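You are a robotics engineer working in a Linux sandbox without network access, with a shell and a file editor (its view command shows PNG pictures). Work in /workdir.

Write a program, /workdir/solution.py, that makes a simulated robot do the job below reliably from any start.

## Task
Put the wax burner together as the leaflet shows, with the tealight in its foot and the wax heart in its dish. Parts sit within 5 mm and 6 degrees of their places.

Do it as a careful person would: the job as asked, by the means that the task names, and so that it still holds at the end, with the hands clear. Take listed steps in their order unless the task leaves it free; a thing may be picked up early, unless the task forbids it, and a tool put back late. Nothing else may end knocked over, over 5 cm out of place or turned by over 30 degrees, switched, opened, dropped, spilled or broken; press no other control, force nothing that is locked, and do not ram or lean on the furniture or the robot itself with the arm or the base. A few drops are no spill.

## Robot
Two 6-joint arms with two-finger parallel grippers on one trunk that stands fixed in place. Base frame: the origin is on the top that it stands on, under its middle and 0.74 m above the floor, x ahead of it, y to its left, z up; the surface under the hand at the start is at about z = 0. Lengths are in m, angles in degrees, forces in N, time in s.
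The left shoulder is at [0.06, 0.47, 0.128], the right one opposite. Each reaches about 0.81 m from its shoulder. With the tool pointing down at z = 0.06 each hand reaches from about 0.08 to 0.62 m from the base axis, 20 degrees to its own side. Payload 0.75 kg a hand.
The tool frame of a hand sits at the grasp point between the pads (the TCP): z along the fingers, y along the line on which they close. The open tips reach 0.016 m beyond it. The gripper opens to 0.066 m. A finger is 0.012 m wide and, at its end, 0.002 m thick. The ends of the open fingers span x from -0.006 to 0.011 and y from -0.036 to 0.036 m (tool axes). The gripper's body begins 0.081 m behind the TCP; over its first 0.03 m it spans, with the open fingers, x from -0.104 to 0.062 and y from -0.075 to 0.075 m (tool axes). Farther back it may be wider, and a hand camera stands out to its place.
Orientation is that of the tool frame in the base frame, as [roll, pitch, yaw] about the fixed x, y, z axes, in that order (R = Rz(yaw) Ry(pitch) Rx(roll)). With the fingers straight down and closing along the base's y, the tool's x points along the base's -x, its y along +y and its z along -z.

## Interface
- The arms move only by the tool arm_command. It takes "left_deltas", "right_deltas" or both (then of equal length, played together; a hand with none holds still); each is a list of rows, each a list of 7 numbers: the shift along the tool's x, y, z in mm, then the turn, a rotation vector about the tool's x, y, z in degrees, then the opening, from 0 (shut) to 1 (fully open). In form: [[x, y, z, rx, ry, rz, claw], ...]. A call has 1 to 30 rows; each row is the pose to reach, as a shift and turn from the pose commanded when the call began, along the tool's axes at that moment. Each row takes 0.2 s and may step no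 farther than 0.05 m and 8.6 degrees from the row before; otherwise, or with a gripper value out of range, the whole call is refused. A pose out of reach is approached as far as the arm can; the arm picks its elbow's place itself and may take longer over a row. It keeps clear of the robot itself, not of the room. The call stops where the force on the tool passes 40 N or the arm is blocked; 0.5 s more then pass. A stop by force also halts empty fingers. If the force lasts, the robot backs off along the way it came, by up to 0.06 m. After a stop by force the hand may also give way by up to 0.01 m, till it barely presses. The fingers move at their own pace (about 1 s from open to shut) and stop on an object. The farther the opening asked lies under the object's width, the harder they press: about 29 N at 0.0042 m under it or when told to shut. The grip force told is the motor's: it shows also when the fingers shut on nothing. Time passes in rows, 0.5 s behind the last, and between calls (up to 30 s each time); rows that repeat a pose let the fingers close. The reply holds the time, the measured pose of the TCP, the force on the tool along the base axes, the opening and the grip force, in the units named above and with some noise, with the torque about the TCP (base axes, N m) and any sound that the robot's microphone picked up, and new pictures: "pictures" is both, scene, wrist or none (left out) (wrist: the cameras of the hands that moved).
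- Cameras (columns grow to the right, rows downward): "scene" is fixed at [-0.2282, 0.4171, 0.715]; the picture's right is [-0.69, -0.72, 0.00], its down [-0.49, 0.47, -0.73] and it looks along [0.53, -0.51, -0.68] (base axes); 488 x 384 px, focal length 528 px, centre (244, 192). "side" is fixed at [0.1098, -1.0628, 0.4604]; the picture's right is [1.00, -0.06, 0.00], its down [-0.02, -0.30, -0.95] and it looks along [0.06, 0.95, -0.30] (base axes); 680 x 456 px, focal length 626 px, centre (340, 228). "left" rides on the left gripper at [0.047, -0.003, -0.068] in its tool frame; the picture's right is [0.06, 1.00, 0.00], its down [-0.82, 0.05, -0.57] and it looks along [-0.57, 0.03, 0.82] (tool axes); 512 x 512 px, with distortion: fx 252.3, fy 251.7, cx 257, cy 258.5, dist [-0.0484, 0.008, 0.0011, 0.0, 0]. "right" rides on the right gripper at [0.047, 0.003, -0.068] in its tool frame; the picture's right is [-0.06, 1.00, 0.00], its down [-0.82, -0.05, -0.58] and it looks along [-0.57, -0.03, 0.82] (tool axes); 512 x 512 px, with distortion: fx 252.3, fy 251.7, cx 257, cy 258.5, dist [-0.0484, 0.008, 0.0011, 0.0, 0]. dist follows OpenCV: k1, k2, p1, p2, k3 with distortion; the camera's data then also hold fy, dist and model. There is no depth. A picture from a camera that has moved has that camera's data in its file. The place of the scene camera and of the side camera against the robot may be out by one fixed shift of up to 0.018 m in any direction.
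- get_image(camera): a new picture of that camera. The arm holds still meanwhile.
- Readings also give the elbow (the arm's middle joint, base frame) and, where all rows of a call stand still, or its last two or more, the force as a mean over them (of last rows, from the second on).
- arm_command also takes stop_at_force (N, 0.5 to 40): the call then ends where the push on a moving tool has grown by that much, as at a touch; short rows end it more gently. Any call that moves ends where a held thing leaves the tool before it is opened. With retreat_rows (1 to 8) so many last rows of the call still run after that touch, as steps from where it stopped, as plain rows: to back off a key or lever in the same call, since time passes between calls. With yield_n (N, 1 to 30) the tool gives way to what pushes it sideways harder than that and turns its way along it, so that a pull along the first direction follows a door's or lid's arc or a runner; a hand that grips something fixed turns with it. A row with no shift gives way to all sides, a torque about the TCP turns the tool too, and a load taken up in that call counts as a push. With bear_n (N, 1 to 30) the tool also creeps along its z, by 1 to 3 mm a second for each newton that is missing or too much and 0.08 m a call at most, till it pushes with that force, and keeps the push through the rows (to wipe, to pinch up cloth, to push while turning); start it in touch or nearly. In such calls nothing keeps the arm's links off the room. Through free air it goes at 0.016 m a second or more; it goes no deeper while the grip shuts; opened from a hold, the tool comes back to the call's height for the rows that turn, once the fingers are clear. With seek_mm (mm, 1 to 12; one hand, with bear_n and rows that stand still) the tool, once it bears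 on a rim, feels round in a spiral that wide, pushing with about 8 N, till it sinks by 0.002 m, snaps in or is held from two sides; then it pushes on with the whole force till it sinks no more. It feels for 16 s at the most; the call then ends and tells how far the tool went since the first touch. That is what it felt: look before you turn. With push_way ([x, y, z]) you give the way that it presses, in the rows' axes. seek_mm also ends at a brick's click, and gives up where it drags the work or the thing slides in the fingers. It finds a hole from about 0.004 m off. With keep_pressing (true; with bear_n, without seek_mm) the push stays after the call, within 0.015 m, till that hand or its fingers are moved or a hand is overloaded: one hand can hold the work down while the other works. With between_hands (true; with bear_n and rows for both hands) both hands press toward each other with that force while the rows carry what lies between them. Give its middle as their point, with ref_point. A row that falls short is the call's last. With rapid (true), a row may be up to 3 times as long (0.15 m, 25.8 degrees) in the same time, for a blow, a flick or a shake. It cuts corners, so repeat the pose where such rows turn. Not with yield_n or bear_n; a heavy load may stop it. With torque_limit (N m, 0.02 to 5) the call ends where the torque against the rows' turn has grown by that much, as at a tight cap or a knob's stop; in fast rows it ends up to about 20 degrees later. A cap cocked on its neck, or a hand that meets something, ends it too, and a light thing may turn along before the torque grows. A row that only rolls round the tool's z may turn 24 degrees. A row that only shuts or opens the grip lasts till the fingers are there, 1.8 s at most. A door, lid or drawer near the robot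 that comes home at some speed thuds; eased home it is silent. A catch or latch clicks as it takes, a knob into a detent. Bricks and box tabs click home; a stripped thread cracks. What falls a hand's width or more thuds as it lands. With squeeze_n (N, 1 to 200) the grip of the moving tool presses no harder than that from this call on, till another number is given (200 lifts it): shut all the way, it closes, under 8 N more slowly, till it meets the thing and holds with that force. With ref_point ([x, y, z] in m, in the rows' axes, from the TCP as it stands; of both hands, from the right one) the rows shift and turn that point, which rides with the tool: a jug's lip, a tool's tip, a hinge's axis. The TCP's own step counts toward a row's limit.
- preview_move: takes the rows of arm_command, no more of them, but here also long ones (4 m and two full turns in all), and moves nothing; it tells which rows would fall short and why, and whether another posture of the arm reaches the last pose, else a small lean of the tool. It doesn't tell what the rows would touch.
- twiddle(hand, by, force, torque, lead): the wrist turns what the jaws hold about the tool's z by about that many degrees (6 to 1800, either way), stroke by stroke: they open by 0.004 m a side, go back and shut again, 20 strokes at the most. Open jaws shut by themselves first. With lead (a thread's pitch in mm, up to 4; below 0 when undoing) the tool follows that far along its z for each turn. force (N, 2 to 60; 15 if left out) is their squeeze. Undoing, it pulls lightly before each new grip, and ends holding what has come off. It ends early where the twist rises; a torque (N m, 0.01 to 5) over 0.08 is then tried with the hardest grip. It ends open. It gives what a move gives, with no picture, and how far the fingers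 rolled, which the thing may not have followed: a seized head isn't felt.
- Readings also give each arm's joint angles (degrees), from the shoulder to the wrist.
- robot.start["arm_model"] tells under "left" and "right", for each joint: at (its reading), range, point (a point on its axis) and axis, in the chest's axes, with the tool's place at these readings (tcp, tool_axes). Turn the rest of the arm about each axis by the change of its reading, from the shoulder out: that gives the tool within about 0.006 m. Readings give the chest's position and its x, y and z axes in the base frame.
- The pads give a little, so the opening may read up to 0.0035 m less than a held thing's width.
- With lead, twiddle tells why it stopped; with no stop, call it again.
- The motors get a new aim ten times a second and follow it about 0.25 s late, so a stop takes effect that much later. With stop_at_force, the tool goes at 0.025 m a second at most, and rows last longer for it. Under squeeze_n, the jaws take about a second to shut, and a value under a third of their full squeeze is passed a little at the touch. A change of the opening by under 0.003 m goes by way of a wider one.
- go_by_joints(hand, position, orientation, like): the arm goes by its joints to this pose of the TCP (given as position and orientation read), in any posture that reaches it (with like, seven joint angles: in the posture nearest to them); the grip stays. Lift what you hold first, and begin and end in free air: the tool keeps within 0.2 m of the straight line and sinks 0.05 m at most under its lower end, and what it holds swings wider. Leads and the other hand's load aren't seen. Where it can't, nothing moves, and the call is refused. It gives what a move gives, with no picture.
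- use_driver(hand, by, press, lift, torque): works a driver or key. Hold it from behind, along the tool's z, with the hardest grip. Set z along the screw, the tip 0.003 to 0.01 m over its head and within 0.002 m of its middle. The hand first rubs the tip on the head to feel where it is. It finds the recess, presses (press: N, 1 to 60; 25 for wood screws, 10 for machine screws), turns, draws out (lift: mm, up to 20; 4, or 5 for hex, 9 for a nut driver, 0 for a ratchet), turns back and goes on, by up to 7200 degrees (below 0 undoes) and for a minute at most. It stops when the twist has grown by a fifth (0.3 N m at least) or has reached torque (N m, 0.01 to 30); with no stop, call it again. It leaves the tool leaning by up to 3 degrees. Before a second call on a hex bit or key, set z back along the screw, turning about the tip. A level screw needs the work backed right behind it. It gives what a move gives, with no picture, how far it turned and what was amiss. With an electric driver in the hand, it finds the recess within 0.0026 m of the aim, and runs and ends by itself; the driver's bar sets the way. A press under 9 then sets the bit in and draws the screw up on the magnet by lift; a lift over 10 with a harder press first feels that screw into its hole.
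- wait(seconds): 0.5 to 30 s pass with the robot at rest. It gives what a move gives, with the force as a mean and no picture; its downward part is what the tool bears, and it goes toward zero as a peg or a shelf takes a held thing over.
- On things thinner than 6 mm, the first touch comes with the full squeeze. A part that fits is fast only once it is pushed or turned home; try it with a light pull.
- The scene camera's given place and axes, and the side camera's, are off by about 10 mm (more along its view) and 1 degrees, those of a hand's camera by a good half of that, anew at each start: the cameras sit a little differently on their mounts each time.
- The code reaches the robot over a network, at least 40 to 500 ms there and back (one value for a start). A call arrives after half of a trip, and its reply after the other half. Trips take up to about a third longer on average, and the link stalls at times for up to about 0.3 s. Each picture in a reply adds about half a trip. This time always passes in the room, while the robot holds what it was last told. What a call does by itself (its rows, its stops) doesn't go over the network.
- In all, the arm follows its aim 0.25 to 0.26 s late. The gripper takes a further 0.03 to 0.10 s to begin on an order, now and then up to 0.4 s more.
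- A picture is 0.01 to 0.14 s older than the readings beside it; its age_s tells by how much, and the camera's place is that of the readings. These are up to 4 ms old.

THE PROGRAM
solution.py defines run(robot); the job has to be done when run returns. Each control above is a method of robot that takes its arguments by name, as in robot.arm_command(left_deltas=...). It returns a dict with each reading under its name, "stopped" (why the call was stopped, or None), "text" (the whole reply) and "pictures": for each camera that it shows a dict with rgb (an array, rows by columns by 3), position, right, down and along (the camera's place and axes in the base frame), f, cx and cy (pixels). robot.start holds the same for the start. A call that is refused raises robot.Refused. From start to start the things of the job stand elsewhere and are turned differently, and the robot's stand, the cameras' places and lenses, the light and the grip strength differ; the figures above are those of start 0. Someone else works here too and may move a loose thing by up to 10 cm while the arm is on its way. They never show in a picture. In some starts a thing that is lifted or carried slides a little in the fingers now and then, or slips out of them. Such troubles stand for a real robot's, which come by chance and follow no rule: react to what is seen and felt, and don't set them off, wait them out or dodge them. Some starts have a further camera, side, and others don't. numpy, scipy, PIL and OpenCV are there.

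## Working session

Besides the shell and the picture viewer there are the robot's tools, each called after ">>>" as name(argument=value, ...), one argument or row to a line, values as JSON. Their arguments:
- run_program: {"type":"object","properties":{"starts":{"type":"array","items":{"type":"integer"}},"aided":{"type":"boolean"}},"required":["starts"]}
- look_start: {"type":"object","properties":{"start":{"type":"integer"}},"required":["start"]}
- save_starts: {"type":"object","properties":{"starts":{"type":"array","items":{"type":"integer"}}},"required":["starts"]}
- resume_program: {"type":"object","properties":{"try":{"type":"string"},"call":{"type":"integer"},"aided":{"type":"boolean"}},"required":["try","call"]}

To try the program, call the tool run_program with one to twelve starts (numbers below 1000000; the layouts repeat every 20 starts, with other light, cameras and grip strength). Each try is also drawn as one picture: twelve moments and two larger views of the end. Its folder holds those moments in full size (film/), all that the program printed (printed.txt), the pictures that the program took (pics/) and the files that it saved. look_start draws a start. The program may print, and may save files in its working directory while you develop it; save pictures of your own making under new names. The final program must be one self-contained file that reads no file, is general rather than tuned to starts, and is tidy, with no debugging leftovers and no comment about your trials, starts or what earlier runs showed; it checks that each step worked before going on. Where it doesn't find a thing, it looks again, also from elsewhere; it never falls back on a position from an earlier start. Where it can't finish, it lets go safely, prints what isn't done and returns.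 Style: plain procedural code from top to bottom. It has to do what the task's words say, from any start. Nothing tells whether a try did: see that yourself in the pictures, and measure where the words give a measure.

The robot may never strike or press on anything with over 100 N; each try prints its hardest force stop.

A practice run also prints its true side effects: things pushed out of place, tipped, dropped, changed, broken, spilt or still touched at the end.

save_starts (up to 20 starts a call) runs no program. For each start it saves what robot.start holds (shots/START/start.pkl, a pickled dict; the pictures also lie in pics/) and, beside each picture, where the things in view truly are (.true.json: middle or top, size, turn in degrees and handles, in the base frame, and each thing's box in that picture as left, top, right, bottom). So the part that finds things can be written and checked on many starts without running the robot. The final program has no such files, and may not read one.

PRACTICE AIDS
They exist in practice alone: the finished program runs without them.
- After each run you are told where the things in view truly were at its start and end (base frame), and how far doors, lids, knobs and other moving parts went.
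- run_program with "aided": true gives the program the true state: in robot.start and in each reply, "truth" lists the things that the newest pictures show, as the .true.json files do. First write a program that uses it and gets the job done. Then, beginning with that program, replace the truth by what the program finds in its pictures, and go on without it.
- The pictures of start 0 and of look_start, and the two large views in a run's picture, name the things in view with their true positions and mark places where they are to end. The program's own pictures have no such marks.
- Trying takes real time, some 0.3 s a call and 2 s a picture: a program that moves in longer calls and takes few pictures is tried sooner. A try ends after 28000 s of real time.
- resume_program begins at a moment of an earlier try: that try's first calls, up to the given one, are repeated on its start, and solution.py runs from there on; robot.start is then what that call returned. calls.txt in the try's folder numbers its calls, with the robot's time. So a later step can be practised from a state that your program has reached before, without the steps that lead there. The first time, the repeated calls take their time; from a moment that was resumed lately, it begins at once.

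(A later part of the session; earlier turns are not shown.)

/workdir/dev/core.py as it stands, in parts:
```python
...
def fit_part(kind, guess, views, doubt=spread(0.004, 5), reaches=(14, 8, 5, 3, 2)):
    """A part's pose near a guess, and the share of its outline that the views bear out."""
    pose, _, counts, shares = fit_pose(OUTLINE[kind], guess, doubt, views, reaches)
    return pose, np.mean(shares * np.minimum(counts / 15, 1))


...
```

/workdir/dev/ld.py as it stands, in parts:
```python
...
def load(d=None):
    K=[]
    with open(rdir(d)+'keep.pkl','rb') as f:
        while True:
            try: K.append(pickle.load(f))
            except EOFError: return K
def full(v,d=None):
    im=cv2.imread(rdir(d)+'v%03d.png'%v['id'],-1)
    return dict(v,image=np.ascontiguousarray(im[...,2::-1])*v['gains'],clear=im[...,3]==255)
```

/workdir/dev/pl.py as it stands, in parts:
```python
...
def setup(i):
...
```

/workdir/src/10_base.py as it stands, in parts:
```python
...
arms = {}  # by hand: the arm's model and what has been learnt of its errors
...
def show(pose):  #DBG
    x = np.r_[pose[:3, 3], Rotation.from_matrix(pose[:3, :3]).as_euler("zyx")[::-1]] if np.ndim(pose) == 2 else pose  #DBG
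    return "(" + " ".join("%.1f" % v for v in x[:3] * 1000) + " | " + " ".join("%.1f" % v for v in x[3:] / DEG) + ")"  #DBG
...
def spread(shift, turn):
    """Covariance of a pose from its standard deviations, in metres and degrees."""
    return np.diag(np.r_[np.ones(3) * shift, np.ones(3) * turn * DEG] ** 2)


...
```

```bash
cd /workdir && grep -v "  kit" runs/012_start12/log.txt | tail -22 | cut -c1-220; echo; grep -v "  kit" runs/012_start0/log.txt | grep -v "  move\| travel" | cut -c1-200
```

```text
[15]   move left (-105.6 127.8 240.0 | 180.0 0.0 -178.0) miss (0.2 1.2 1.0 | 0.0 0.2 0.0) F [0.3, 0.7, -1.5] w 66.2
[17]   move left (42.7 362.7 240.0 | 180.0 0.0 -158.0) miss (-1.8 -0.6 -0.7 | 0.0 -0.1 -0.1) F [-0.7, -0.1, -0.7] w 66.2
[18]   move right (280.0 -90.0 250.0 | -180.0 0.0 160.0) miss (0.2 0.3 0.3 | -0.2 -0.1 -0.1) F [-1.0, -1.7, -0.4] w 65.9
[19] spot kit 0.93 [256.  -8.   0.]
[19] gains right [1.   1.   0.99]
[20]   move right (59.4 -134.2 170.0 | -175.0 -0.7 82.0) miss (0.8 -0.5 -1.4 | -0.0 -0.1 -0.3) F [2.7, 2.7, 1.9] w 65.9
[22]   move right (-39.9 -110.7 170.0 | -162.8 10.4 120.4) miss (0.4 -0.1 -1.2 | -0.1 0.0 0.1) F [1.2, 0.5, -1.0] w 65.9
[24]   move right (24.5 -273.0 220.0 | 178.3 -11.9 171.8) miss (1.5 0.2 0.8 | -0.1 -0.0 0.2) F [1.0, 0.0, 0.6] w 65.9
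[26]   move right (-89.9 -108.9 240.0 | 180.0 0.0 -178.0) miss (0.2 1.1 0.8 | -0.1 -0.2 0.2) F [1.6, 1.0, 0.7] w 65.9
[28]   move right (41.7 -353.7 240.0 | -180.0 0.0 162.0) miss (1.6 0.7 1.0 | 0.1 -0.3 0.1) F [2.0, 0.8, 1.0] w 65.9
[28] spotted ring 0.93 (49.9 184.8 22.7 | 1.1 -0.1 29.9)
[28] spotted dish 0.91 (84.0 -174.2 5.4 | 4.3 -5.3 7.6)
[28] spotted heart 1.0 (-78.2 -141.1 6.3 | 1.0 0.6 -136.7)
[28] spotted tealight 1.0 (123.3 -64.7 9.7 | -2.3 1.3 -0.0)
[28] CHECKPOINT tealight 85.9
[28]  travel right height 91.04 gap 41.18
[29]   move right (114.1 -96.7 91.0 | -167.5 3.5 105.3) miss (0.3 -0.5 -1.7 | -0.0 -0.0 0.2) F [-0.6, -0.6, -0.8] w 65.9
[30]  travel right height 89.31 gap 38.89
[31]   move right (109.1 -72.1 96.7 | 180.0 0.0 150.6) miss (-0.6 -0.4 0.3 | -0.1 0.2 0.2) F [-0.1, -0.1, -0.2] w 65.9
[32] INSPECT tealight (124.1 -63.0 8.3 | -2.0 0.2 7.8) 0.0
[32]  travel right height 97.06 gap 43.19
[33]   move right (41.7 -353.7 240.0 | -180.0 0.0 162.0) miss (-2.1 -2.0 0.1 | -0.2 0.1 -0.1) F [0.6, -0.1, -1.6] w 65.9

[3] mount left (-1.2 2.6 2.7 | -0.0 0.0 0.0) (1.6 -2.7 -4.4 | 0.1 0.1 -0.1) [0.96]
[7] mount right (-2.9 -2.2 5.2 | -0.0 0.0 0.0) (2.2 2.0 -4.0 | -0.0 0.3 -0.1) [1.]
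[9] spot kit 0.89 [260.  24.   0.]
[9] gains left [0.98 1.   1.02]
[20] spot kit 0.86 [288.  36.   0.]
[20] gains right [1.01 1.   1.02]
[29] spotted ring 0.93 (50.1 184.6 21.5 | -0.6 -1.5 29.9)
[29] spotted dish 0.92 (15.9 -201.2 8.3 | 0.1 0.5 0.1)
[29] spotted heart 0.97 (-110.9 -82.3 6.2 | 0.2 -2.1 53.7)
[29] spotted tealight 1.0 (7.3 -281.2 7.1 | 4.1 -1.1 4.0)
[29] CHECKPOINT tealight 86.0
[33] INSPECT tealight (7.6 -279.3 8.4 | -2.2 0.1 -1.0) 0.86
[33] PLAN tealight right 2.72 grip (1.0 0.0 23.4 | -180.0 10.0 180.0) take (7.9 -277.4 31.7 | -172.6 2.7 105.8) put (0.3 1.0 47.4 | -170.3 2.6 104.8)
[35]   grip right 58.0 -> 58.0 0.1
[36]   approach (7.6 -279.9 8.9 | -2.0 -0.3 74.0) 0.95
[38]   approach (7.9 -279.9 9.1 | -2.3 0.0 74.0) 0.87
[40]   approach (7.9 -280.2 9.5 | -2.7 0.4 74.0) 0.83
[41]   grip right 0.0 -> 36.7 16.7
[42]   peek (8.4 -279.0 10.1 | 0.2 -0.6 74.1) slid (0.2 0.8 0.6 | 2.4 -0.5 0.1) 0.73
[44]   peek (9.4 -276.3 43.0 | -1.1 0.9 74.2) slid (0.1 1.1 -1.4 | 0.9 1.0 -0.0) 0.9
[50]   WATCH foot (0.5 -0.6 9.0 | -0.0 -0.0 0.3) 0.92 tealight to seat (-1.0 2.4 22.3 | 3.8 1.3 5.9) 0.72 slid (-0.4 1.7 -0.6 | 3.9 1.2 6.4)
[54]   WATCH foot (0.4 -0.3 9.0 | -0.0 -0.0 0.3) 0.88 tealight to seat (-0.6 -1.4 2.0 | -3.3 -0.4 1.3) 0.83 slid (-0.2 -1.9 0.6 | -3.4 -0.2 1.4)
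[55]   press 5 moved [-0.07 -0.41 -0.99] [1.1, 1.0, 6.3]
[58]   WATCH foot (0.4 -0.7 9.0 | -0.0 -0.0 0.4) 0.86 tealight to seat (-0.7 -1.4 1.4 | -3.4 -0.2 -2.0) 0.79 slid (-0.1 0.0 0.2 | -0.1 -0.0 -3.0)
[59]   press 12 moved [-0.1 -0.1 -0.3] [1.5, 3.4, 14.9]
[62]   WATCH foot (0.3 -0.8 9.0 | -0.0 -0.0 0.3) 0.89 tealight to seat (-0.5 -1.4 2.0 | -3.1 -0.6 -4.5) 0.81 slid (0.2 -0.0 -0.1 | 0.1 -0.7 -2.3)
[63]   grip right 46.0 -> 45.8 0.0
[65]   grip right 66.0 -> 65.8 0.0
[67] PLACED tealight (-0.1 -0.1 -1.0 | 1.7 0.0 -7.9) 0.93
[67] CHECKPOINT leg 1 158.6
[74] INSPECT leg 1 (-69.9 130.1 10.7 | -0.0 -0.0 7.9) 0.71
[74] PLAN leg 1 left 0.04 grip (3.0 0.0 69.0 | -180.0 0.0 180.0) take (-68.8 127.4 79.7 | 180.0 0.0 -112.9) put (-21.7 -43.7 86.0 | 180.0 0.0 -105.3)
[76]   grip left 30.0 -> 30.0 0.1
[77]   approach (-69.2 128.8 10.6 | -0.5 -0.3 -67.1) 0.91
[79]   approach (-69.0 128.7 11.2 | -1.0 -0.7 -67.6) 0.84
[81]   approach (-68.8 128.2 11.7 | -2.0 -1.3 -68.1) 0.86
[82]   grip left 0.0 -> 8.7 20.2
[83]   peek (-68.6 128.2 14.0 | -3.2 -1.8 -72.1) slid (0.3 -0.4 2.3 | -1.6 -1.2 -4.4) 0.86
[85]   peek (-70.1 130.3 44.8 | -0.4 -0.3 -68.2) slid (-0.8 1.7 -0.4 | 1.0 0.4 -0.7) 0.91
[90]   WATCH foot (0.1 -0.2 9.0 | -0.0 -0.0 -0.1) 0.9 leg 1 to seat (1.5 0.7 31.4 | 1.9 0.5 -1.0) 0.75 slid (-0.2 1.6 -2.0 | 1.8 0.7 -1.5)
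[94]   WATCH foot (0.1 -0.2 9.0 | 0.0 -0.0 -0.1) 0.86 leg 1 to seat (0.7 -1.1 4.1 | 0.1 -0.2 -5.9) 0.68 slid (0.2 -0.2 0.2 | 0.0 -0.2 -5.8)
[95]   press 5 moved [-0.79  1.54 -4.31] [0.2, -0.2, 5.2]
[98]   WATCH foot (0.1 0.1 9.0 | 0.0 -0.0 -0.1) 0.85 leg 1 to seat (1.1 -1.9 1.5 | -1.6 -1.2 -9.0) 0.64 slid (1.2 -2.6 0.5 | -2.4 -1.1 -3.1)
[99]   press 12 moved [-0.96  2.68 -4.8 ] [0.4, -1.7, 10.8]
[102]   WATCH foot (-0.0 0.1 9.0 | 0.0 -0.0 -0.0) 0.85 leg 1 to seat (1.0 -2.0 2.0 | -3.2 -2.1 -15.2) 0.61 slid (0.9 -3.3 3.7 | -2.4 -1.0 -6.0)
[103]   grip left 18.0 -> 17.9 0.1
[105]   grip left 66.0 -> 65.5 0.0
[107] PLACED leg 1 (0.5 -1.2 0.5 | 0.1 0.2 -16.1) 0.79
[107] CHECKPOINT leg 2 237.1
[113] INSPECT leg 2 (-69.9 184.9 10.9 | -0.1 -0.1 -5.6) 0.72
[113] PLAN leg 2 left 0.04 grip (3.0 0.0 69.0 | -180.0 0.0 180.0) take (-68.7 182.3 79.9 | 179.9 0.1 -114.4) put (47.5 -2.6 86.0 | -180.0 0.0 -120.0)
[115]   grip left 30.0 -> 29.7 0.0
[116]   approach (-69.2 184.1 11.0 | -0.4 -0.3 -65.7) 0.93
[118]   approach (-68.9 183.6 11.2 | -1.1 -0.8 -66.0) 0.84
[120]   approach (-68.7 183.1 11.7 | -1.8 -1.0 -66.5) 0.84
[121]   grip left 0.0 -> 8.7 18.8
[122]   peek (-68.1 183.3 14.1 | -3.0 -1.9 -70.3) slid (0.5 -0.8 2.2 | -1.7 -1.3 -4.3) 0.86
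[124]   peek (-69.0 185.1 46.8 | -0.7 -0.6 -65.9) slid (-0.7 1.3 0.1 | 0.5 0.2 0.1) 0.9
[129]   WATCH foot (-0.1 -0.1 9.0 | 0.0 -0.0 -0.0) 0.75 leg 2 to seat (-1.0 2.4 33.3 | 1.0 0.4 -3.2) 0.69 slid (-0.6 1.1 -1.6 | 1.2 0.6 -3.1)
[133]   WATCH foot (0.1 -0.2 9.0 | 0.0 -0.0 0.0) 0.64 leg 2 to seat (0.9 -0.5 5.4 | -0.9 -0.9 -3.6) 0.62 slid (0.6 -0.7 1.3 | -1.0 -0.9 -3.5)
[134]   press 5 moved [-2.05  2.29 -3.91] [-1.0, 0.7, 6.5]
[137]   WATCH foot (-0.1 -0.2 9.0 | 0.0 -0.0 0.1) 0.57 leg 2 to seat (1.3 -1.3 3.3 | -3.7 -3.2 -5.2) 0.58 slid (2.3 -3.1 1.5 | -3.4 -2.6 -1.5)
[138]   press 12 moved [-0.96  1.86 -4.36] [1.3, -2.7, 11.5]
[141]   WATCH foot (0.0 -0.1 9.0 | 0.0 0.0 0.0) 0.65 leg 2 to seat (1.3 -1.5 3.1 | -5.0 -4.0 -5.8) 0.54 slid (1.3 -2.3 4.2 | -1.7 -1.0 -0.6)
[142]   grip left 18.0 -> 17.9 0.0
[144]   grip left 66.0 -> 65.6 0.3
[146] PLACED leg 2 (0.8 -0.7 0.5 | -0.2 -0.1 -5.0) 0.8
[146] CHECKPOINT leg 3 311.0
[152] INSPECT leg 3 (-69.7 240.0 10.9 | -0.2 -0.1 -5.9) 0.69
[152] PLAN leg 3 left 0.28 grip (3.0 0.0 69.0 | -180.0 0.0 180.0) take (-68.0 237.9 79.9 | 179.8 0.1 -129.1) put (-21.5 37.1 86.0 | -180.0 -0.0 -120.0)
[154]   grip left 30.0 -> 30.5 0.1
[155]   approach (-68.8 238.9 11.0 | -0.5 -0.5 -51.0) 0.93
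[157]   approach (-68.7 238.8 11.6 | -0.8 -0.9 -51.6) 0.83
[159]   approach (-68.4 238.2 11.9 | -1.5 -1.4 -51.8) 0.85
[160]   grip left 0.0 -> 8.9 18.7
[161]   peek (-68.0 238.7 14.1 | -2.1 -2.7 -56.3) slid (0.7 -0.2 2.1 | -1.2 -1.9 -5.0) 0.77
[163]   peek (-71.0 240.1 46.6 | -0.7 -1.0 -51.9) slid (-0.6 0.7 -0.3 | 0.0 -0.1 -0.5) 0.81
[168]   WATCH foot (0.1 -0.2 9.0 | 0.0 0.0 -0.2) 0.76 leg 3 to seat (-0.4 0.3 28.4 | 0.7 0.5 -2.2) 0.65 slid (-0.1 0.8 -1.7 | 0.5 0.2 -2.6)
[172]   WATCH foot (-0.0 -0.2 9.0 | 0.0 0.0 -0.4) 0.74 leg 3 to seat (2.3 -2.8 -3.2 | 1.9 1.6 -3.7) 0.41 slid (2.3 -2.8 -6.7 | 1.8 1.5 -4.1)
[173]   press 5 moved [-0.93  1.44 -3.46] [1.0, -3.3, 7.7]
[176]   WATCH foot (0.1 -0.3 9.0 | -0.0 0.0 -0.0) 0.75 leg 3 to seat (4.5 -3.9 -8.2 | 0.9 0.3 -7.0) 0.33 slid (3.1 -2.9 -1.7 | -1.6 -1.5 -3.0)
[177]   press 12 moved [-2.19  2.79 -4.88] [1.2, -1.6, 10.6]
[180]   WATCH foot (-0.1 -0.2 9.0 | 0.0 0.0 -0.1) 0.76 leg 3 to seat (5.7 -5.0 -11.6 | 0.2 -0.7 -6.6) 0.36 slid (3.1 -4.3 1.6 | -1.4 -1.3 0.4)
[181]   grip left 18.0 -> 18.1 0.1
[183]   grip left 66.0 -> 65.9 0.1
[185] PLACED leg 3 (1.1 -1.2 -1.2 | -0.2 -0.3 -8.6) 0.64
[185] CHECKPOINT ring 383.8
[191] INSPECT ring (50.0 185.0 22.7 | 0.4 0.2 30.2) 0.87
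[191] PLAN ring left 0.07 grip (33.9 29.7 14.0 | 180.0 0.0 -135.0) take (64.5 227.6 37.0 | -179.6 -0.2 -165.2) put (33.9 29.4 117.0 | -180.0 -0.0 -134.9)
[193]   grip left 42.0 -> 41.6 0.0
[194]   approach (50.3 185.0 22.3 | 0.3 -0.2 30.0) 0.81
[196]   approach (50.3 185.2 22.4 | 0.1 -0.0 30.5) 0.77
[198]   approach (50.4 185.3 22.3 | 0.3 -0.0 31.0) 0.77
[199]   grip left 0.0 -> 21.4 16.9
[200]   peek (49.4 184.6 22.4 | 0.1 0.1 30.0) slid (-0.0 0.2 -0.1 | 0.0 0.0 -0.5) 0.78
[202]   peek (48.1 185.3 53.7 | 4.9 -2.0 30.1) slid (-0.3 0.2 -2.9 | 4.6 -2.4 -0.3) 0.52
[206]   WATCH foot (-0.1 -0.2 9.0 | 0.0 0.0 -0.4) 0.45 ring to seat (0.3 1.9 28.7 | -0.6 -0.3 -1.1) 0.67 slid (0.1 -0.1 0.4 | -0.8 -0.2 -1.2)
[210]   WATCH foot (-0.1 -0.1 9.0 | 0.0 0.0 0.1) 0.44 ring to seat (0.1 0.2 2.3 | -0.1 0.5 -0.7) 0.69 slid (-0.2 -0.1 0.0 | -0.0 0.5 -0.3)
[211]   press 5 moved [ 0.19  1.77 -3.42] [-0.4, 0.2, 6.9]
[214]   WATCH foot (0.0 -0.1 9.0 | 0.0 0.0 -0.3) 0.41 ring to seat (0.1 1.7 1.1 | -2.0 1.2 0.1) 0.73 slid (0.1 -0.5 1.9 | -2.2 0.8 0.3)
[215]   press 12 moved [ 1.16  3.5  -5.46] [0.5, -0.1, 12.5]
[218]   WATCH foot (0.1 -0.3 9.0 | 0.0 -0.0 -0.4) 0.42 ring to seat (2.3 5.5 3.8 | -8.5 5.0 0.6) 0.69 slid (0.2 -0.2 8.3 | -7.6 3.6 0.1)
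[219]   grip left 30.0 -> 30.2 0.1
[221]   grip left 66.0 -> 65.9 0.1
[223] PLACED ring (1.7 4.8 3.2 | -7.0 4.0 0.3) 0.74
[223] CHECKPOINT dish 455.8
[228] INSPECT dish (16.3 -201.3 9.8 | 0.4 -0.2 2.9) 0.78
[228] PLAN dish right 1.8 grip (-0.9 -40.4 32.3 | -174.0 20.0 180.0) take (51.7 -220.8 42.1 | -159.1 4.1 117.4) put (40.5 -1.5 135.3 | -159.9 -5.5 92.5)
[230]   grip right 24.0 -> 23.9 0.2
[231]   approach (16.3 -200.7 9.4 | 0.4 -0.1 62.9) 0.61
[233]   approach (16.4 -200.9 9.3 | 0.4 0.4 63.0) 0.6
[235]   approach (16.2 -200.7 9.3 | 0.9 0.1 63.0) 0.58
[236]   grip right 0.0 -> 4.4 17.8
[237]   peek (15.3 -198.7 11.3 | 2.3 3.9 65.2) slid (-0.8 2.2 1.8 | 2.0 3.4 2.2) 0.52
[239]   peek (15.4 -198.0 43.3 | 5.7 3.2 63.0) slid (-0.4 3.6 1.7 | 5.4 2.6 0.1) 0.37
[245]   WATCH foot (-0.1 0.5 9.0 | 0.0 -0.0 -3.3) 0.29 dish to seat (-0.7 3.1 28.6 | 2.8 2.4 4.8) 0.46 slid (-0.9 4.0 0.9 | 2.7 2.9 2.0)
[249]   WATCH foot (-0.1 0.7 9.0 | 0.0 -0.0 -2.1) 0.34 dish to seat (-0.3 -4.0 8.6 | -9.8 9.9 0.1) 0.42 slid (-1.1 -4.6 4.7 | -10.0 10.0 1.8)
[254]   WATCH foot (-0.1 0.8 9.0 | 0.0 -0.0 -3.2) 0.28 dish to seat (-1.0 3.1 -0.3 | -0.1 -2.4 1.0) 0.43 slid (-1.2 1.5 -2.0 | -0.1 -2.4 0.0)
[255]   press 5 moved [ 0.2  -2.65 -2.44] [-0.7, -1.7, 6.7]
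[258]   WATCH foot (-0.1 0.9 9.0 | 0.0 -0.0 -2.1) 0.3 dish to seat (-1.5 0.1 -0.9 | -0.0 -1.4 0.7) 0.44 slid (0.0 0.5 0.4 | 0.9 0.7 0.9)
[259]   press 12 moved [-0.34 -3.5  -1.58] [1.5, 3.7, 16.4]
[262]   WATCH foot (-0.2 0.8 9.0 | 0.0 -0.0 -1.9) 0.28 dish to seat (-3.1 -2.2 -1.1 | 0.3 -0.2 -1.0) 0.42 slid (-0.9 1.3 0.9 | 1.2 1.0 -2.2)
[263]   grip right 12.0 -> 11.8 0.1
[265]   grip right 66.0 -> 66.0 0.1
[267] PLACED dish (-2.8 -2.0 -1.3 | 0.4 -0.2 -3.8) 0.51
[267] CHECKPOINT heart 539.5
[273] INSPECT heart (-110.7 -79.4 10.0 | -0.2 0.4 51.7) 0.85
[273] PLAN heart right 3.48 grip (2.7 -3.2 20.9 | -172.5 6.7 131.6) take (-106.3 -79.2 30.8 | -170.4 -2.0 80.5) put (2.4 -2.5 127.9 | -172.8 6.9 133.5)
[275]   grip right 52.0 -> 52.1 0.1
[276]   approach (-110.4 -78.8 9.9 | -0.2 -0.1 51.7) 0.92
[278]   approach (-110.2 -78.5 9.2 | -0.3 -0.3 51.8) 0.91
[280]   approach (-110.2 -78.2 9.1 | -0.5 -0.4 51.6) 0.91
[281]   grip right 0.0 -> 30.5 17.0
[282]   peek (-110.3 -78.4 9.1 | -1.4 -1.9 49.8) slid (0.4 0.1 -0.0 | -1.1 -1.6 -1.8) 0.96
[284]   peek (-110.7 -79.6 43.8 | -1.2 -2.8 49.1) slid (0.4 0.1 -0.0 | -0.7 -2.7 -2.6) 0.96
[289]   WATCH foot (-0.4 1.0 9.0 | 0.0 -0.0 -1.8) 0.26 heart to seat (-1.8 1.1 43.6 | -0.6 2.7 -0.4) 0.69 slid (-1.0 1.0 0.9 | -0.4 2.6 -0.4)
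[293]   WATCH foot (-0.4 1.1 9.0 | 0.0 -0.0 -3.2) 0.26 heart to seat (1.0 -0.3 3.7 | 0.2 -3.8 2.1) 0.46 slid (0.8 -0.1 -0.6 | 0.5 -3.9 0.9)
[294]   press 5 moved [-1.01 -1.74 -4.2 ] [-1.4, -2.7, 7.5]
[297]   WATCH foot (-0.4 1.1 9.0 | 0.0 -0.0 -5.7) 0.26 heart to seat (0.3 -1.6 -0.5 | -0.8 -3.7 4.4) 0.47 slid (0.2 -0.1 -0.3 | -0.4 -0.3 -0.2)
[298]   press 12 moved [-0.74 -2.75 -0.71] [-1.5, -1.8, 16.4]
[301]   WATCH foot (-0.3 1.1 9.0 | 0.0 -0.0 -0.6) 0.26 heart to seat (-0.3 -4.3 -0.8 | -1.0 -4.2 -2.5) 0.5 slid (0.3 0.4 0.0 | 0.2 -0.8 -1.6)
[302]   grip right 40.0 -> 40.5 0.1
[304]   grip right 66.0 -> 66.0 0.1
[306] PLACED heart (-0.7 -5.7 -0.5 | -0.1 -0.1 -1.9) 0.58
```

```bash
cd /workdir && cat dev/fits.py dev/ld.py dev/ov.py dev/pl.py dev/truth.py; ls runs/012_start0 | head -20
```

```text
# usage: fits.py run lo hi [cols size] [name filter]
from ov import *
d=sys.argv[1]; lo,hi=int(sys.argv[2]),int(sys.argv[3]); cols,S=(int(sys.argv[4]),int(sys.argv[5])) if len(sys.argv)>4 else (5,320); flt=sys.argv[6] if len(sys.argv)>6 else None
ims=[]
for c,n,t in load(d):
    if n=='fit' and lo<=c<=hi and (t[0]!='foot' if flt is None else flt in t[0]+' '+t[1]):
        for v in t[4]:
            im=overlay(full(v,d),kind_of(t[0]),t[2],S,1.7); cv2.putText(im,'%s %.2f'%(t[1],t[3]),(4,30),0,.5,(0,0,255)); ims.append(im)
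print(len(ims)); tile(ims[:30],'../tmp/t.png',cols,S)
import pickle,cv2,numpy as np,glob,sys,os
np.set_printoptions(suppress=True,linewidth=220,precision=2)
def rdir(d=None):
    if d is None: return sorted(glob.glob('/workdir/runs/*/'))[-1]
    return d if os.path.isdir(str(d)) and '/' in d else sorted(glob.glob(f'/workdir/runs/*{d}/' if '_' in str(d) else f'/workdir/runs/*_start{d}/'))[-1]
def load(d=None):
    K=[]
    with open(rdir(d)+'keep.pkl','rb') as f:
        while True:
            try: K.append(pickle.load(f))
            except EOFError: return K
def full(v,d=None):
    im=cv2.imread(rdir(d)+'v%03d.png'%v['id'],-1)
    return dict(v,image=np.ascontiguousarray(im[...,2::-1])*v['gains'],clear=im[...,3]==255)
from ld import *; import core; from core import *; from tile import tile
core.note=lambda *a:None; core.keep=lambda *a:None
def overlay(v,kind,P,S=400,zoom=1.4,reach=2,centre=None,r=None):
    c=apply(P,UP*HEIGHT[kind]/2) if centre is None else centre; p=project(v,c)
    r=r or max(25,zoom*max(RADIUS[kind],HEIGHT[kind]/2)*252/max(.03,apply(inv(v['camera']),c)[2])); k=S/2/r
    M=np.array([[k,0,S/2-k*p[0]],[0,k,S/2-k*p[1]]])
    im=cv2.warpAffine(v['image'][...,::-1].clip(0,255).astype(np.uint8),M,(S,S),flags=cv2.INTER_CUBIC)
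    def dots(px,col):
        for q in px@M[:,:2].T+M[:,2]: cv2.circle(im,(int(q[0]*16),int(q[1]*16)),16,col,-1,cv2.LINE_AA,4)
    for e in OUTLINE[kind](apply(inv(P),v['camera'][:3,3])): dots(project(v,apply(P,e[0])),(0,255,255))
    dots(match_outline(v,OUTLINE[kind],P,reach)[1],(255,0,0))
    cv2.putText(im,'%s v%d'%(kind,v['id']),(4,14),0,.5,(0,0,255))
    return im
from ov import *; from truth import truth; import time
N={'white tealight':'tealight','green wax dish':'dish','large pink wax heart':'heart','wooden ring':'ring','burner foot':'foot'}
def setup(i):
    world['reply']=pickle.load(open(f'/workdir/shots/{i}/start.pkl','rb'))
    T=truth(i); F=np.array([t for t in T if t['name']=='wooden ring'][0]['centre'])-[.05,.185,.027]
    for h in HANDS: set_up_arm(h); forget_errors(h,frame(origin=-F)); arms[h]['joints']=joints_for(h,lookout_pose(h,PARKED))
    P=world['parts']={'foot':frame(origin=UP*.009),'ring':shifted(spin(30*DEG),[.05,.185,.023])}
    for k in range(3): P['leg %d'%k]=frame(origin=HOLDERS[k]+UP*.01)
    for t in T:
        k=N.get(t['name'])
        if k in('tealight','dish','heart'):
            c=np.array(t['centre'])-F; e=np.abs(c[:2])-BOARD_HALF; o=np.zeros(3); o[e.argmax()]=np.sign(c[e.argmax()])
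            R=rot(np.cross(UP,o)*t['tilt']*DEG)@rot(UP*(t['yaw']+90)*DEG); P[k]=frame(R,c-R[:,2]*HEIGHT[k]/2)
    return P
if __name__=='__main__':
  for i in range(20):
    P=setup(i); out=[]; t0=time.time()
    for n,hole in(('tealight',0),('leg 0',2),('leg 1',0),('leg 2',1),('ring',0),('dish',0),('heart',0)):
        if n not in P: continue
        tg=P['foot']@seat_of(kind_of(n),hole)[0]; p=plan_move(n,[tg])
        out.append('%s:%s'%(n[:3],'NONE' if p is None else '%s%.1f/%d'%(p['hand'][0],p['cost'],180-tilt_of(p['grip'])/DEG+.5))); P[n]=tg
    print(i,*out,'%.1fs'%(time.time()-t0))
import json,glob
def truth(i):
    seen={}
    for f in glob.glob(f'/workdir/shots/{i}/pics/*.true.json'):
        for t in json.load(open(f))['things']:
            seen[(t['name'],tuple(t['centre']))]=t
    return [seen[k] for k in sorted(seen)]
if __name__=='__main__':
    for i in range(20):
        print('---',i)
        for t in truth(i): print('  ',t['name'],t['centre'],t['size'],t['yaw'],t['tilt'] or '', [k for k in t if k not in('name','centre','size','yaw','tilt','foot_top_z','box')] or '')
calls.txt
film
film.png
keep.pkl
log.txt
pics
printed.txt
solution.py
v003.png
v007.png
v009.png
v011.png
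v013.png
v015.png
v017.png
v020.png
v022.png
v024.png
v026.png
v028.png
```

```bash
cd /workdir/dev && export OMP_NUM_THREADS=1 && python3 fits.py 012_start12 30 33 2 450 && grep "kit" ../runs/012_start12/log.txt | tail -4
```

```text
2
[25]   kit right [185] [0.93] tool moved (1.1 0.1 0.3 | -0.1 -0.0 0.1)
[27]   kit right [220] [0.78] tool moved (0.2 -0.2 0.1 | -0.0 0.0 -0.0)
[30]   kit right [97] [0.71] tool moved (-0.3 0.1 -0.0 | -0.0 0.0 0.0)
[32]   kit right [35] [0.57] tool moved (-0.1 -0.0 0.0 | 0.0 0.0 -0.0)
```

View /workdir/tmp/t.png

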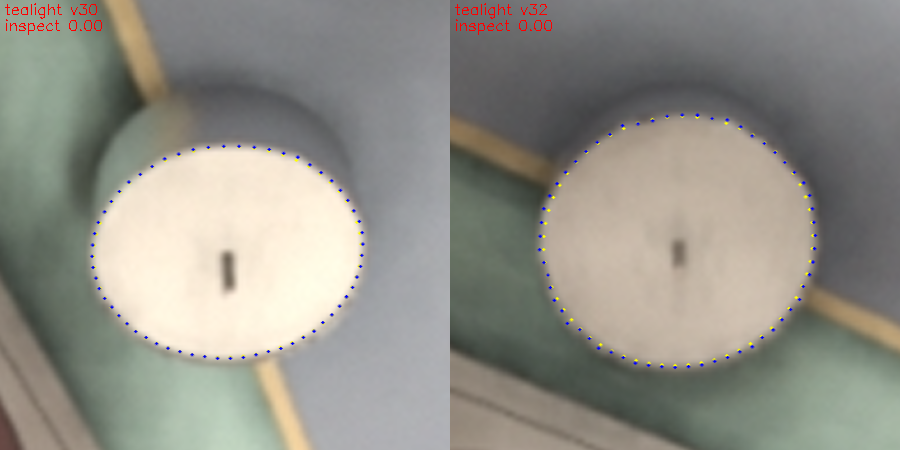

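```bash
cd /workdir/dev && export OMP_NUM_THREADS=1 && cat > t1.py <<'E'
from ov import *
d='012_start12'
K=load(d)
t=[t for c,n,t in K if n=='fit'][-1]
views=[full(v,d) for v in t[4]]
w=[t for c,n,t in K if n=='checkpoint'][-1][2]
g=w['parts']['tealight']
on=core.nudged
def nn(p,s):
    print(show(s)); return on(p,s)
core.nudged=nn
print(fit_part('tealight',g,views,spread(0.008,10)))
E
python3 t1.py
```

```text
(0.5 1.2 -0.6 | 0.3 -0.7 0.0)
(0.2 0.2 -0.3 | 0.3 -0.4 0.0)
(0.1 0.1 -0.1 | 0.2 -0.3 0.0)
(0.1 0.1 -0.1 | 0.1 -0.2 0.1)
(0.0 0.0 -0.0 | 0.0 -0.0 -0.0)
(-0.2 -0.2 0.3 | -0.3 0.4 -0.1)
(0.1 0.1 -0.1 | 0.2 -0.3 0.1)
(0.1 0.0 -0.1 | 0.1 -0.1 -0.0)
(0.0 0.0 -0.0 | 0.0 -0.1 0.1)
(0.0 0.0 -0.0 | 0.0 -0.0 -0.3)
(-0.1 -0.1 0.1 | -0.1 0.2 0.2)
(0.1 0.1 -0.1 | 0.1 -0.2 -0.3)
(0.0 0.0 -0.0 | 0.0 -0.0 0.6)
(0.0 0.0 -0.0 | 0.0 -0.1 -3.8)
(-0.1 -0.1 -0.2 | -0.8 0.8 10.7)
(0.0 0.1 0.2 | 0.8 -0.7 -7.2)
(-0.1 -0.0 -0.2 | -0.7 0.8 7.6)
(0.1 0.1 0.1 | 0.6 -0.9 -10.5)
(-0.1 -0.0 -0.3 | -0.6 1.0 8.1)
(0.1 0.0 0.1 | 0.2 0.1 10.8)
(0.0 -0.0 0.3 | 0.5 -1.0 -16.0)
(-0.1 0.0 -0.3 | -0.6 1.1 9.9)
(0.1 -0.0 0.0 | 0.1 0.1 7.4)
(-0.0 0.0 -0.0 | -0.0 -0.7 -20.6)
(-0.0 -0.0 0.0 | 0.0 0.4 11.0)
(array([[ 0.99, -0.14,  0.  ,  0.12],
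       [ 0.14,  0.99,  0.03, -0.06],
       [-0.01, -0.03,  1.  ,  0.01],
       [ 0.  ,  0.  ,  0.  ,  1.  ]]), np.float64(0.0))
```

```bash
cd /workdir/dev && export OMP_NUM_THREADS=1 && python3 fits.py 012_start0 165 186 4 400
```

```text
10
```

View /workdir/tmp/t.png

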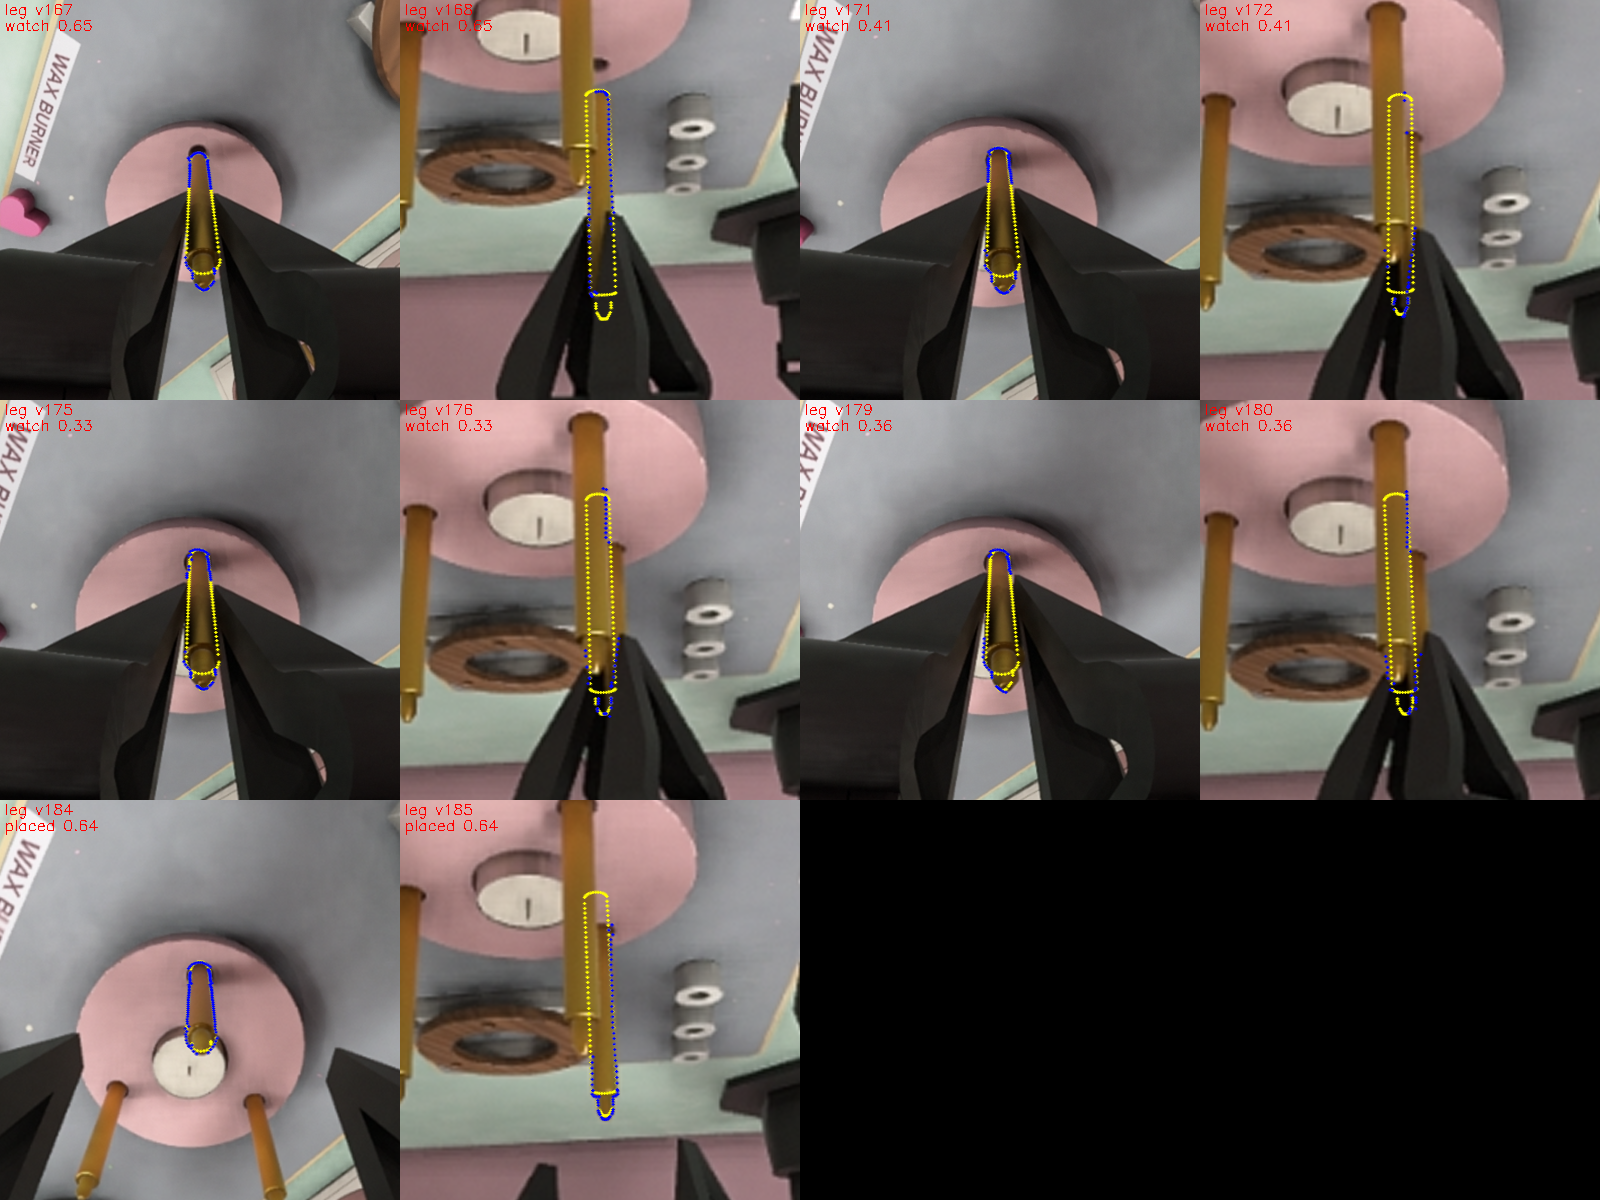

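```bash
cd /workdir/dev && export OMP_NUM_THREADS=1 && python3 fits.py 012_start0 228 268 5 320; ls ../runs/012_start0/pics | head -5; cat ../runs/012_start0/printed.txt | head
```

```text
19
000_left.json
000_left.png
000_right.json
000_right.png
000_scene.json
```

View /workdir/tmp/t.png

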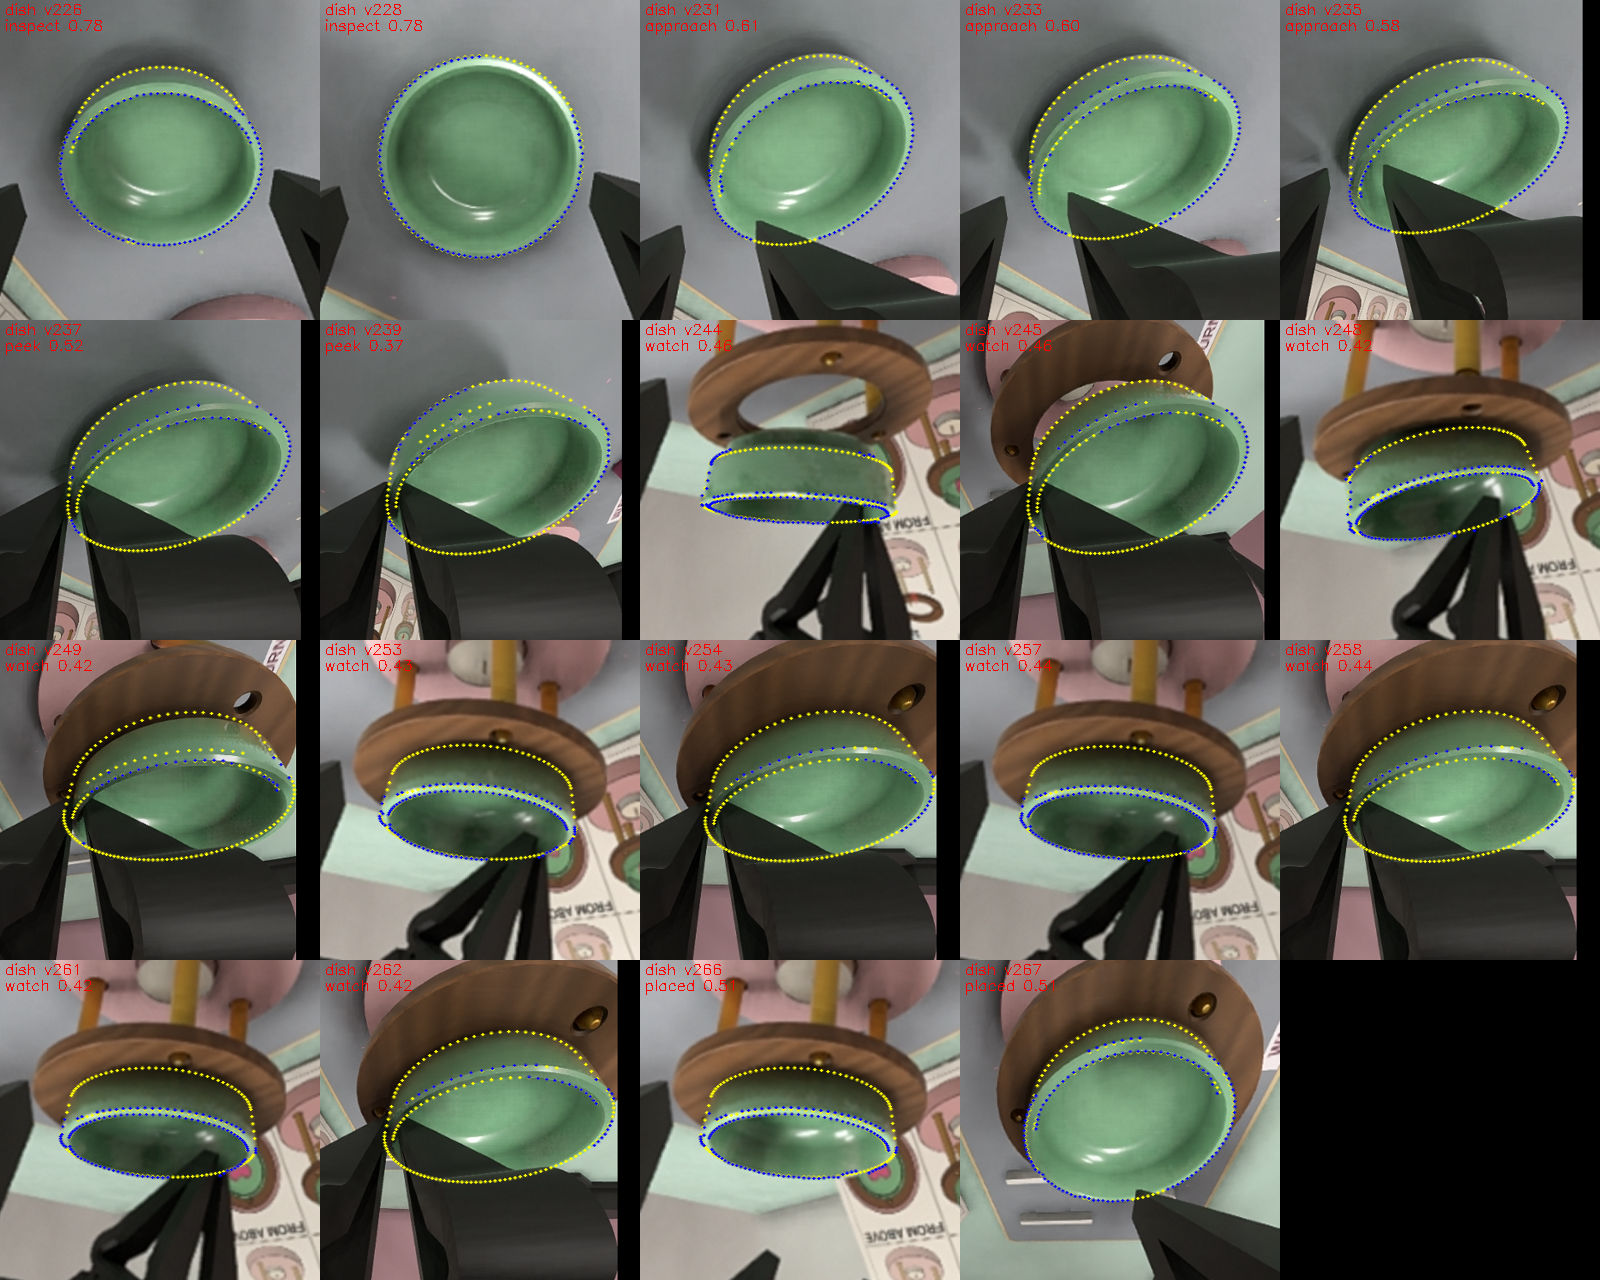

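```bash
cd /workdir/dev && export OMP_NUM_THREADS=1 && python3 pl.py; cat > t2.py <<'E'
from pl import *
for i in range(20):
    P=setup(i); print(i,'base',(arms['left']['base'][:2,3]*1000).round(), *[n[:3]+show(P[n]) for n in('tealight','dish','heart') if n in P])
E
python3 t2.py
```

```text
0 tea:r2.6/10 leg:l0.0/0 leg:l0.0/0 leg:l0.2/0 rin:l0.1/0 dis:r0.1/12 hea:l3.9/0 0.6s
1 tea:l2.3/0 leg:l0.0/0 leg:l0.1/0 leg:l0.5/15 rin:l0.1/10 dis:r0.2/6 hea:r2.9/0 0.7s
2 tea:l2.3/0 leg:l0.0/0 leg:l0.4/0 leg:l0.7/15 rin:l0.1/0 dis:r0.3/12 hea:r5.6/15 0.7s
3 tea:r2.6/0 leg:l0.0/0 leg:l0.1/0 leg:l0.5/15 rin:l0.1/10 dis:r0.1/12 hea:r2.6/10 0.6s
4 tea:r2.3/0 leg:l0.0/10 leg:l0.0/10 leg:l0.0/0 rin:l0.1/10 dis:r0.1/6 hea:r7.9/40 0.5s
5 tea:r2.4/0 leg:l0.0/0 leg:l0.1/0 leg:l0.5/15 rin:l0.1/10 dis:r0.1/12 hea:r2.6/0 0.5s
6 tea:l3.4/10 leg:l0.0/0 leg:l0.1/0 leg:l0.5/15 rin:l0.1/10 dis:r0.1/12 hea:r3.2/0 0.6s
7 tea:r3.8/15 leg:r0.1/10 leg:r0.6/20 leg:l0.0/10 rin:l0.2/10 dis:r0.1/6 hea:r2.3/0 0.8s
8 tea:r4.7/15 leg:l0.0/10 leg:l0.0/10 leg:l0.1/0 rin:l0.1/10 dis:r0.1/6 hea:r2.3/0 0.6s
9 tea:r2.3/0 leg:l0.0/10 leg:l0.0/10 leg:l0.0/0 rin:l0.1/10 dis:r0.1/6 hea:NONE 0.7s
10 tea:l2.7/10 leg:l0.0/0 leg:l0.4/0 leg:l0.7/15 rin:l0.1/0 dis:r0.4/12 hea:r4.7/20 0.8s
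11 tea:l2.7/0 leg:l0.0/10 leg:l0.0/10 leg:l0.0/0 rin:l0.1/10 dis:r0.1/6 hea:r2.2/0 0.7s
12 tea:r2.3/0 leg:l0.0/10 leg:l0.0/10 leg:l0.0/0 rin:l0.1/10 dis:r0.1/6 hea:r2.5/0 0.8s
13 tea:l2.3/0 leg:l0.0/0 leg:l0.2/0 leg:l0.5/15 rin:l0.0/0 dis:r0.7/21 hea:l2.7/10 0.8s
14 tea:r2.7/10 leg:l0.0/10 leg:l0.0/10 leg:l0.0/0 rin:l0.0/0 dis:r0.2/12 hea:l5.3/30 0.7s
15 tea:r2.3/0 leg:l0.0/10 leg:l0.0/10 leg:l0.1/0 rin:l0.1/10 dis:r0.1/6 hea:r5.4/15 0.6s
16 tea:r2.6/10 leg:l0.0/0 leg:l0.0/0 leg:l0.2/0 rin:l0.1/0 dis:r0.1/12 hea:l7.0/30 0.6s
17 tea:l2.3/0 leg:l0.0/10 leg:l0.0/10 leg:l0.0/0 rin:l0.0/0 dis:r0.2/12 hea:l6.5/30 0.7s
18 tea:r2.3/0 leg:r0.3/20 leg:r0.9/30 leg:l0.0/10 rin:l0.4/20 dis:r0.1/6 hea:r4.5/15 0.9s
19 tea:r2.8/0 leg:l0.0/10 leg:l0.0/10 leg:l0.0/0 rin:l0.1/10 dis:r0.1/6 hea:l9.5/40 0.6s
0 base [-273.  -40.] tea(7.0 -279.0 9.0 | -0.0 0.0 94.0) dis(16.0 -201.0 9.5 | -0.0 0.0 -179.0) hea(-110.0 -79.0 9.0 | -0.0 0.0 52.0)
1 base [-223.  -40.] tea(120.0 64.0 9.0 | -0.0 0.0 154.0) dis(9.0 -303.2 8.0 | 15.0 0.0 -57.0) hea(-110.0 -256.0 9.0 | -0.0 0.0 -149.0)
2 base [-223.  -90.] tea(29.0 -107.0 9.0 | -0.0 0.0 39.0) dis(-7.0 -221.0 9.5 | -0.0 0.0 -152.0) hea(-99.0 -274.0 9.0 | -0.0 0.0 176.0)
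3 base [-223.  -40.] tea(124.0 -48.0 9.0 | -0.0 0.0 133.0) dis(56.0 -251.0 9.5 | -0.0 0.0 161.0) hea(-132.9 -224.0 7.6 | -0.0 -23.0 134.0)
4 base [-273.   10.] tea(12.0 -126.0 9.0 | -0.0 0.0 179.0) dis(11.0 -205.0 9.5 | -0.0 0.0 -95.0) hea(132.1 -80.0 8.0 | 0.0 29.0 -7.0)
5 base [-223.  -40.] tea(-109.0 -285.0 9.0 | -0.0 0.0 91.0) dis(15.0 -234.0 9.5 | -0.0 0.0 -120.0) hea(-111.0 -227.0 9.0 | -0.0 0.0 -25.0)
6 base [-223.  -40.] tea(-119.0 156.0 9.0 | -0.0 0.0 -149.0) dis(93.0 -129.0 9.5 | -0.0 0.0 -6.0) hea(-108.0 -198.0 9.0 | -0.0 0.0 148.0)
7 base [-273.   60.] tea(-131.2 102.0 7.9 | 0.0 -28.0 -30.0) dis(20.0 -230.0 9.5 | -0.0 0.0 14.0) hea(-89.0 -293.0 9.0 | -0.0 0.0 -2.0)
8 base [-223.   10.] tea(-86.0 -300.0 9.1 | 30.0 0.0 -102.0) dis(90.0 -167.0 9.5 | -0.0 0.0 -82.0) hea(-118.0 80.0 9.0 | -0.0 0.0 121.0)
9 base [-273.   10.] tea(-67.0 -206.0 9.0 | -0.0 0.0 36.0) dis(63.0 -203.0 9.5 | -0.0 0.0 -74.0) hea(-79.0 96.0 9.0 | -0.0 0.0 94.0)
10 base [-223.  -90.] tea(-31.0 -180.0 9.0 | -0.0 0.0 150.0) dis(-135.5 -281.0 7.9 | 0.0 -14.0 -7.0) hea(49.0 -268.0 9.0 | -0.0 0.0 37.0)
11 base [-273.   10.] tea(-133.7 175.0 6.7 | -0.0 -24.0 63.0) dis(65.0 -243.0 9.5 | -0.0 0.0 124.0) hea(-117.0 -145.0 9.0 | -0.0 0.0 -90.0)
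12 base [-273.   10.] tea(124.0 -63.0 9.0 | -0.0 0.0 1.0) dis(80.0 -177.0 9.5 | -0.0 0.0 118.0) hea(-76.0 -136.0 9.0 | -0.0 0.0 -135.0)
13 base [-273.  -90.] tea(-114.0 -95.0 9.0 | -0.0 0.0 60.0) dis(65.0 -270.0 9.5 | -0.0 0.0 156.0) hea(-164.0 8.0 0.0 | -0.0 0.0 57.0)
14 base [-323.  -40.] tea(-42.0 -295.0 9.0 | -0.0 0.0 -87.0) dis(74.0 -265.0 9.5 | -0.0 0.0 -19.0) hea(-112.0 -38.0 9.0 | -0.0 0.0 76.0)
15 base [-223.   10.] tea(-30.0 -207.0 9.0 | -0.0 0.0 -96.0) dis(67.0 -277.0 9.5 | -0.0 0.0 145.0) hea(123.0 -29.0 9.0 | -0.0 0.0 158.0)
16 base [-273.  -40.] tea(84.0 -256.0 9.0 | -0.0 0.0 100.0) dis(-91.0 -252.0 9.5 | -0.0 0.0 102.0) hea(99.0 -21.0 9.0 | -0.0 0.0 -75.0)
17 base [-323.  -40.] tea(106.0 44.0 9.0 | -0.0 0.0 -30.0) dis(24.0 -167.0 9.5 | -0.0 0.0 10.0) hea(-98.0 11.0 9.0 | -0.0 0.0 -4.0)
18 base [-323.   60.] tea(-120.0 -35.0 9.0 | -0.0 0.0 -94.0) dis(92.0 -133.0 9.5 | -0.0 0.0 -174.0) hea(103.0 -45.0 9.0 | -0.0 0.0 -67.0)
19 base [-273.   10.] tea(-131.2 -249.0 7.9 | -0.0 -28.0 -112.0) dis(35.0 -193.0 9.5 | -0.0 0.0 29.0) hea(121.0 11.0 9.0 | -0.0 0.0 -92.0)
```

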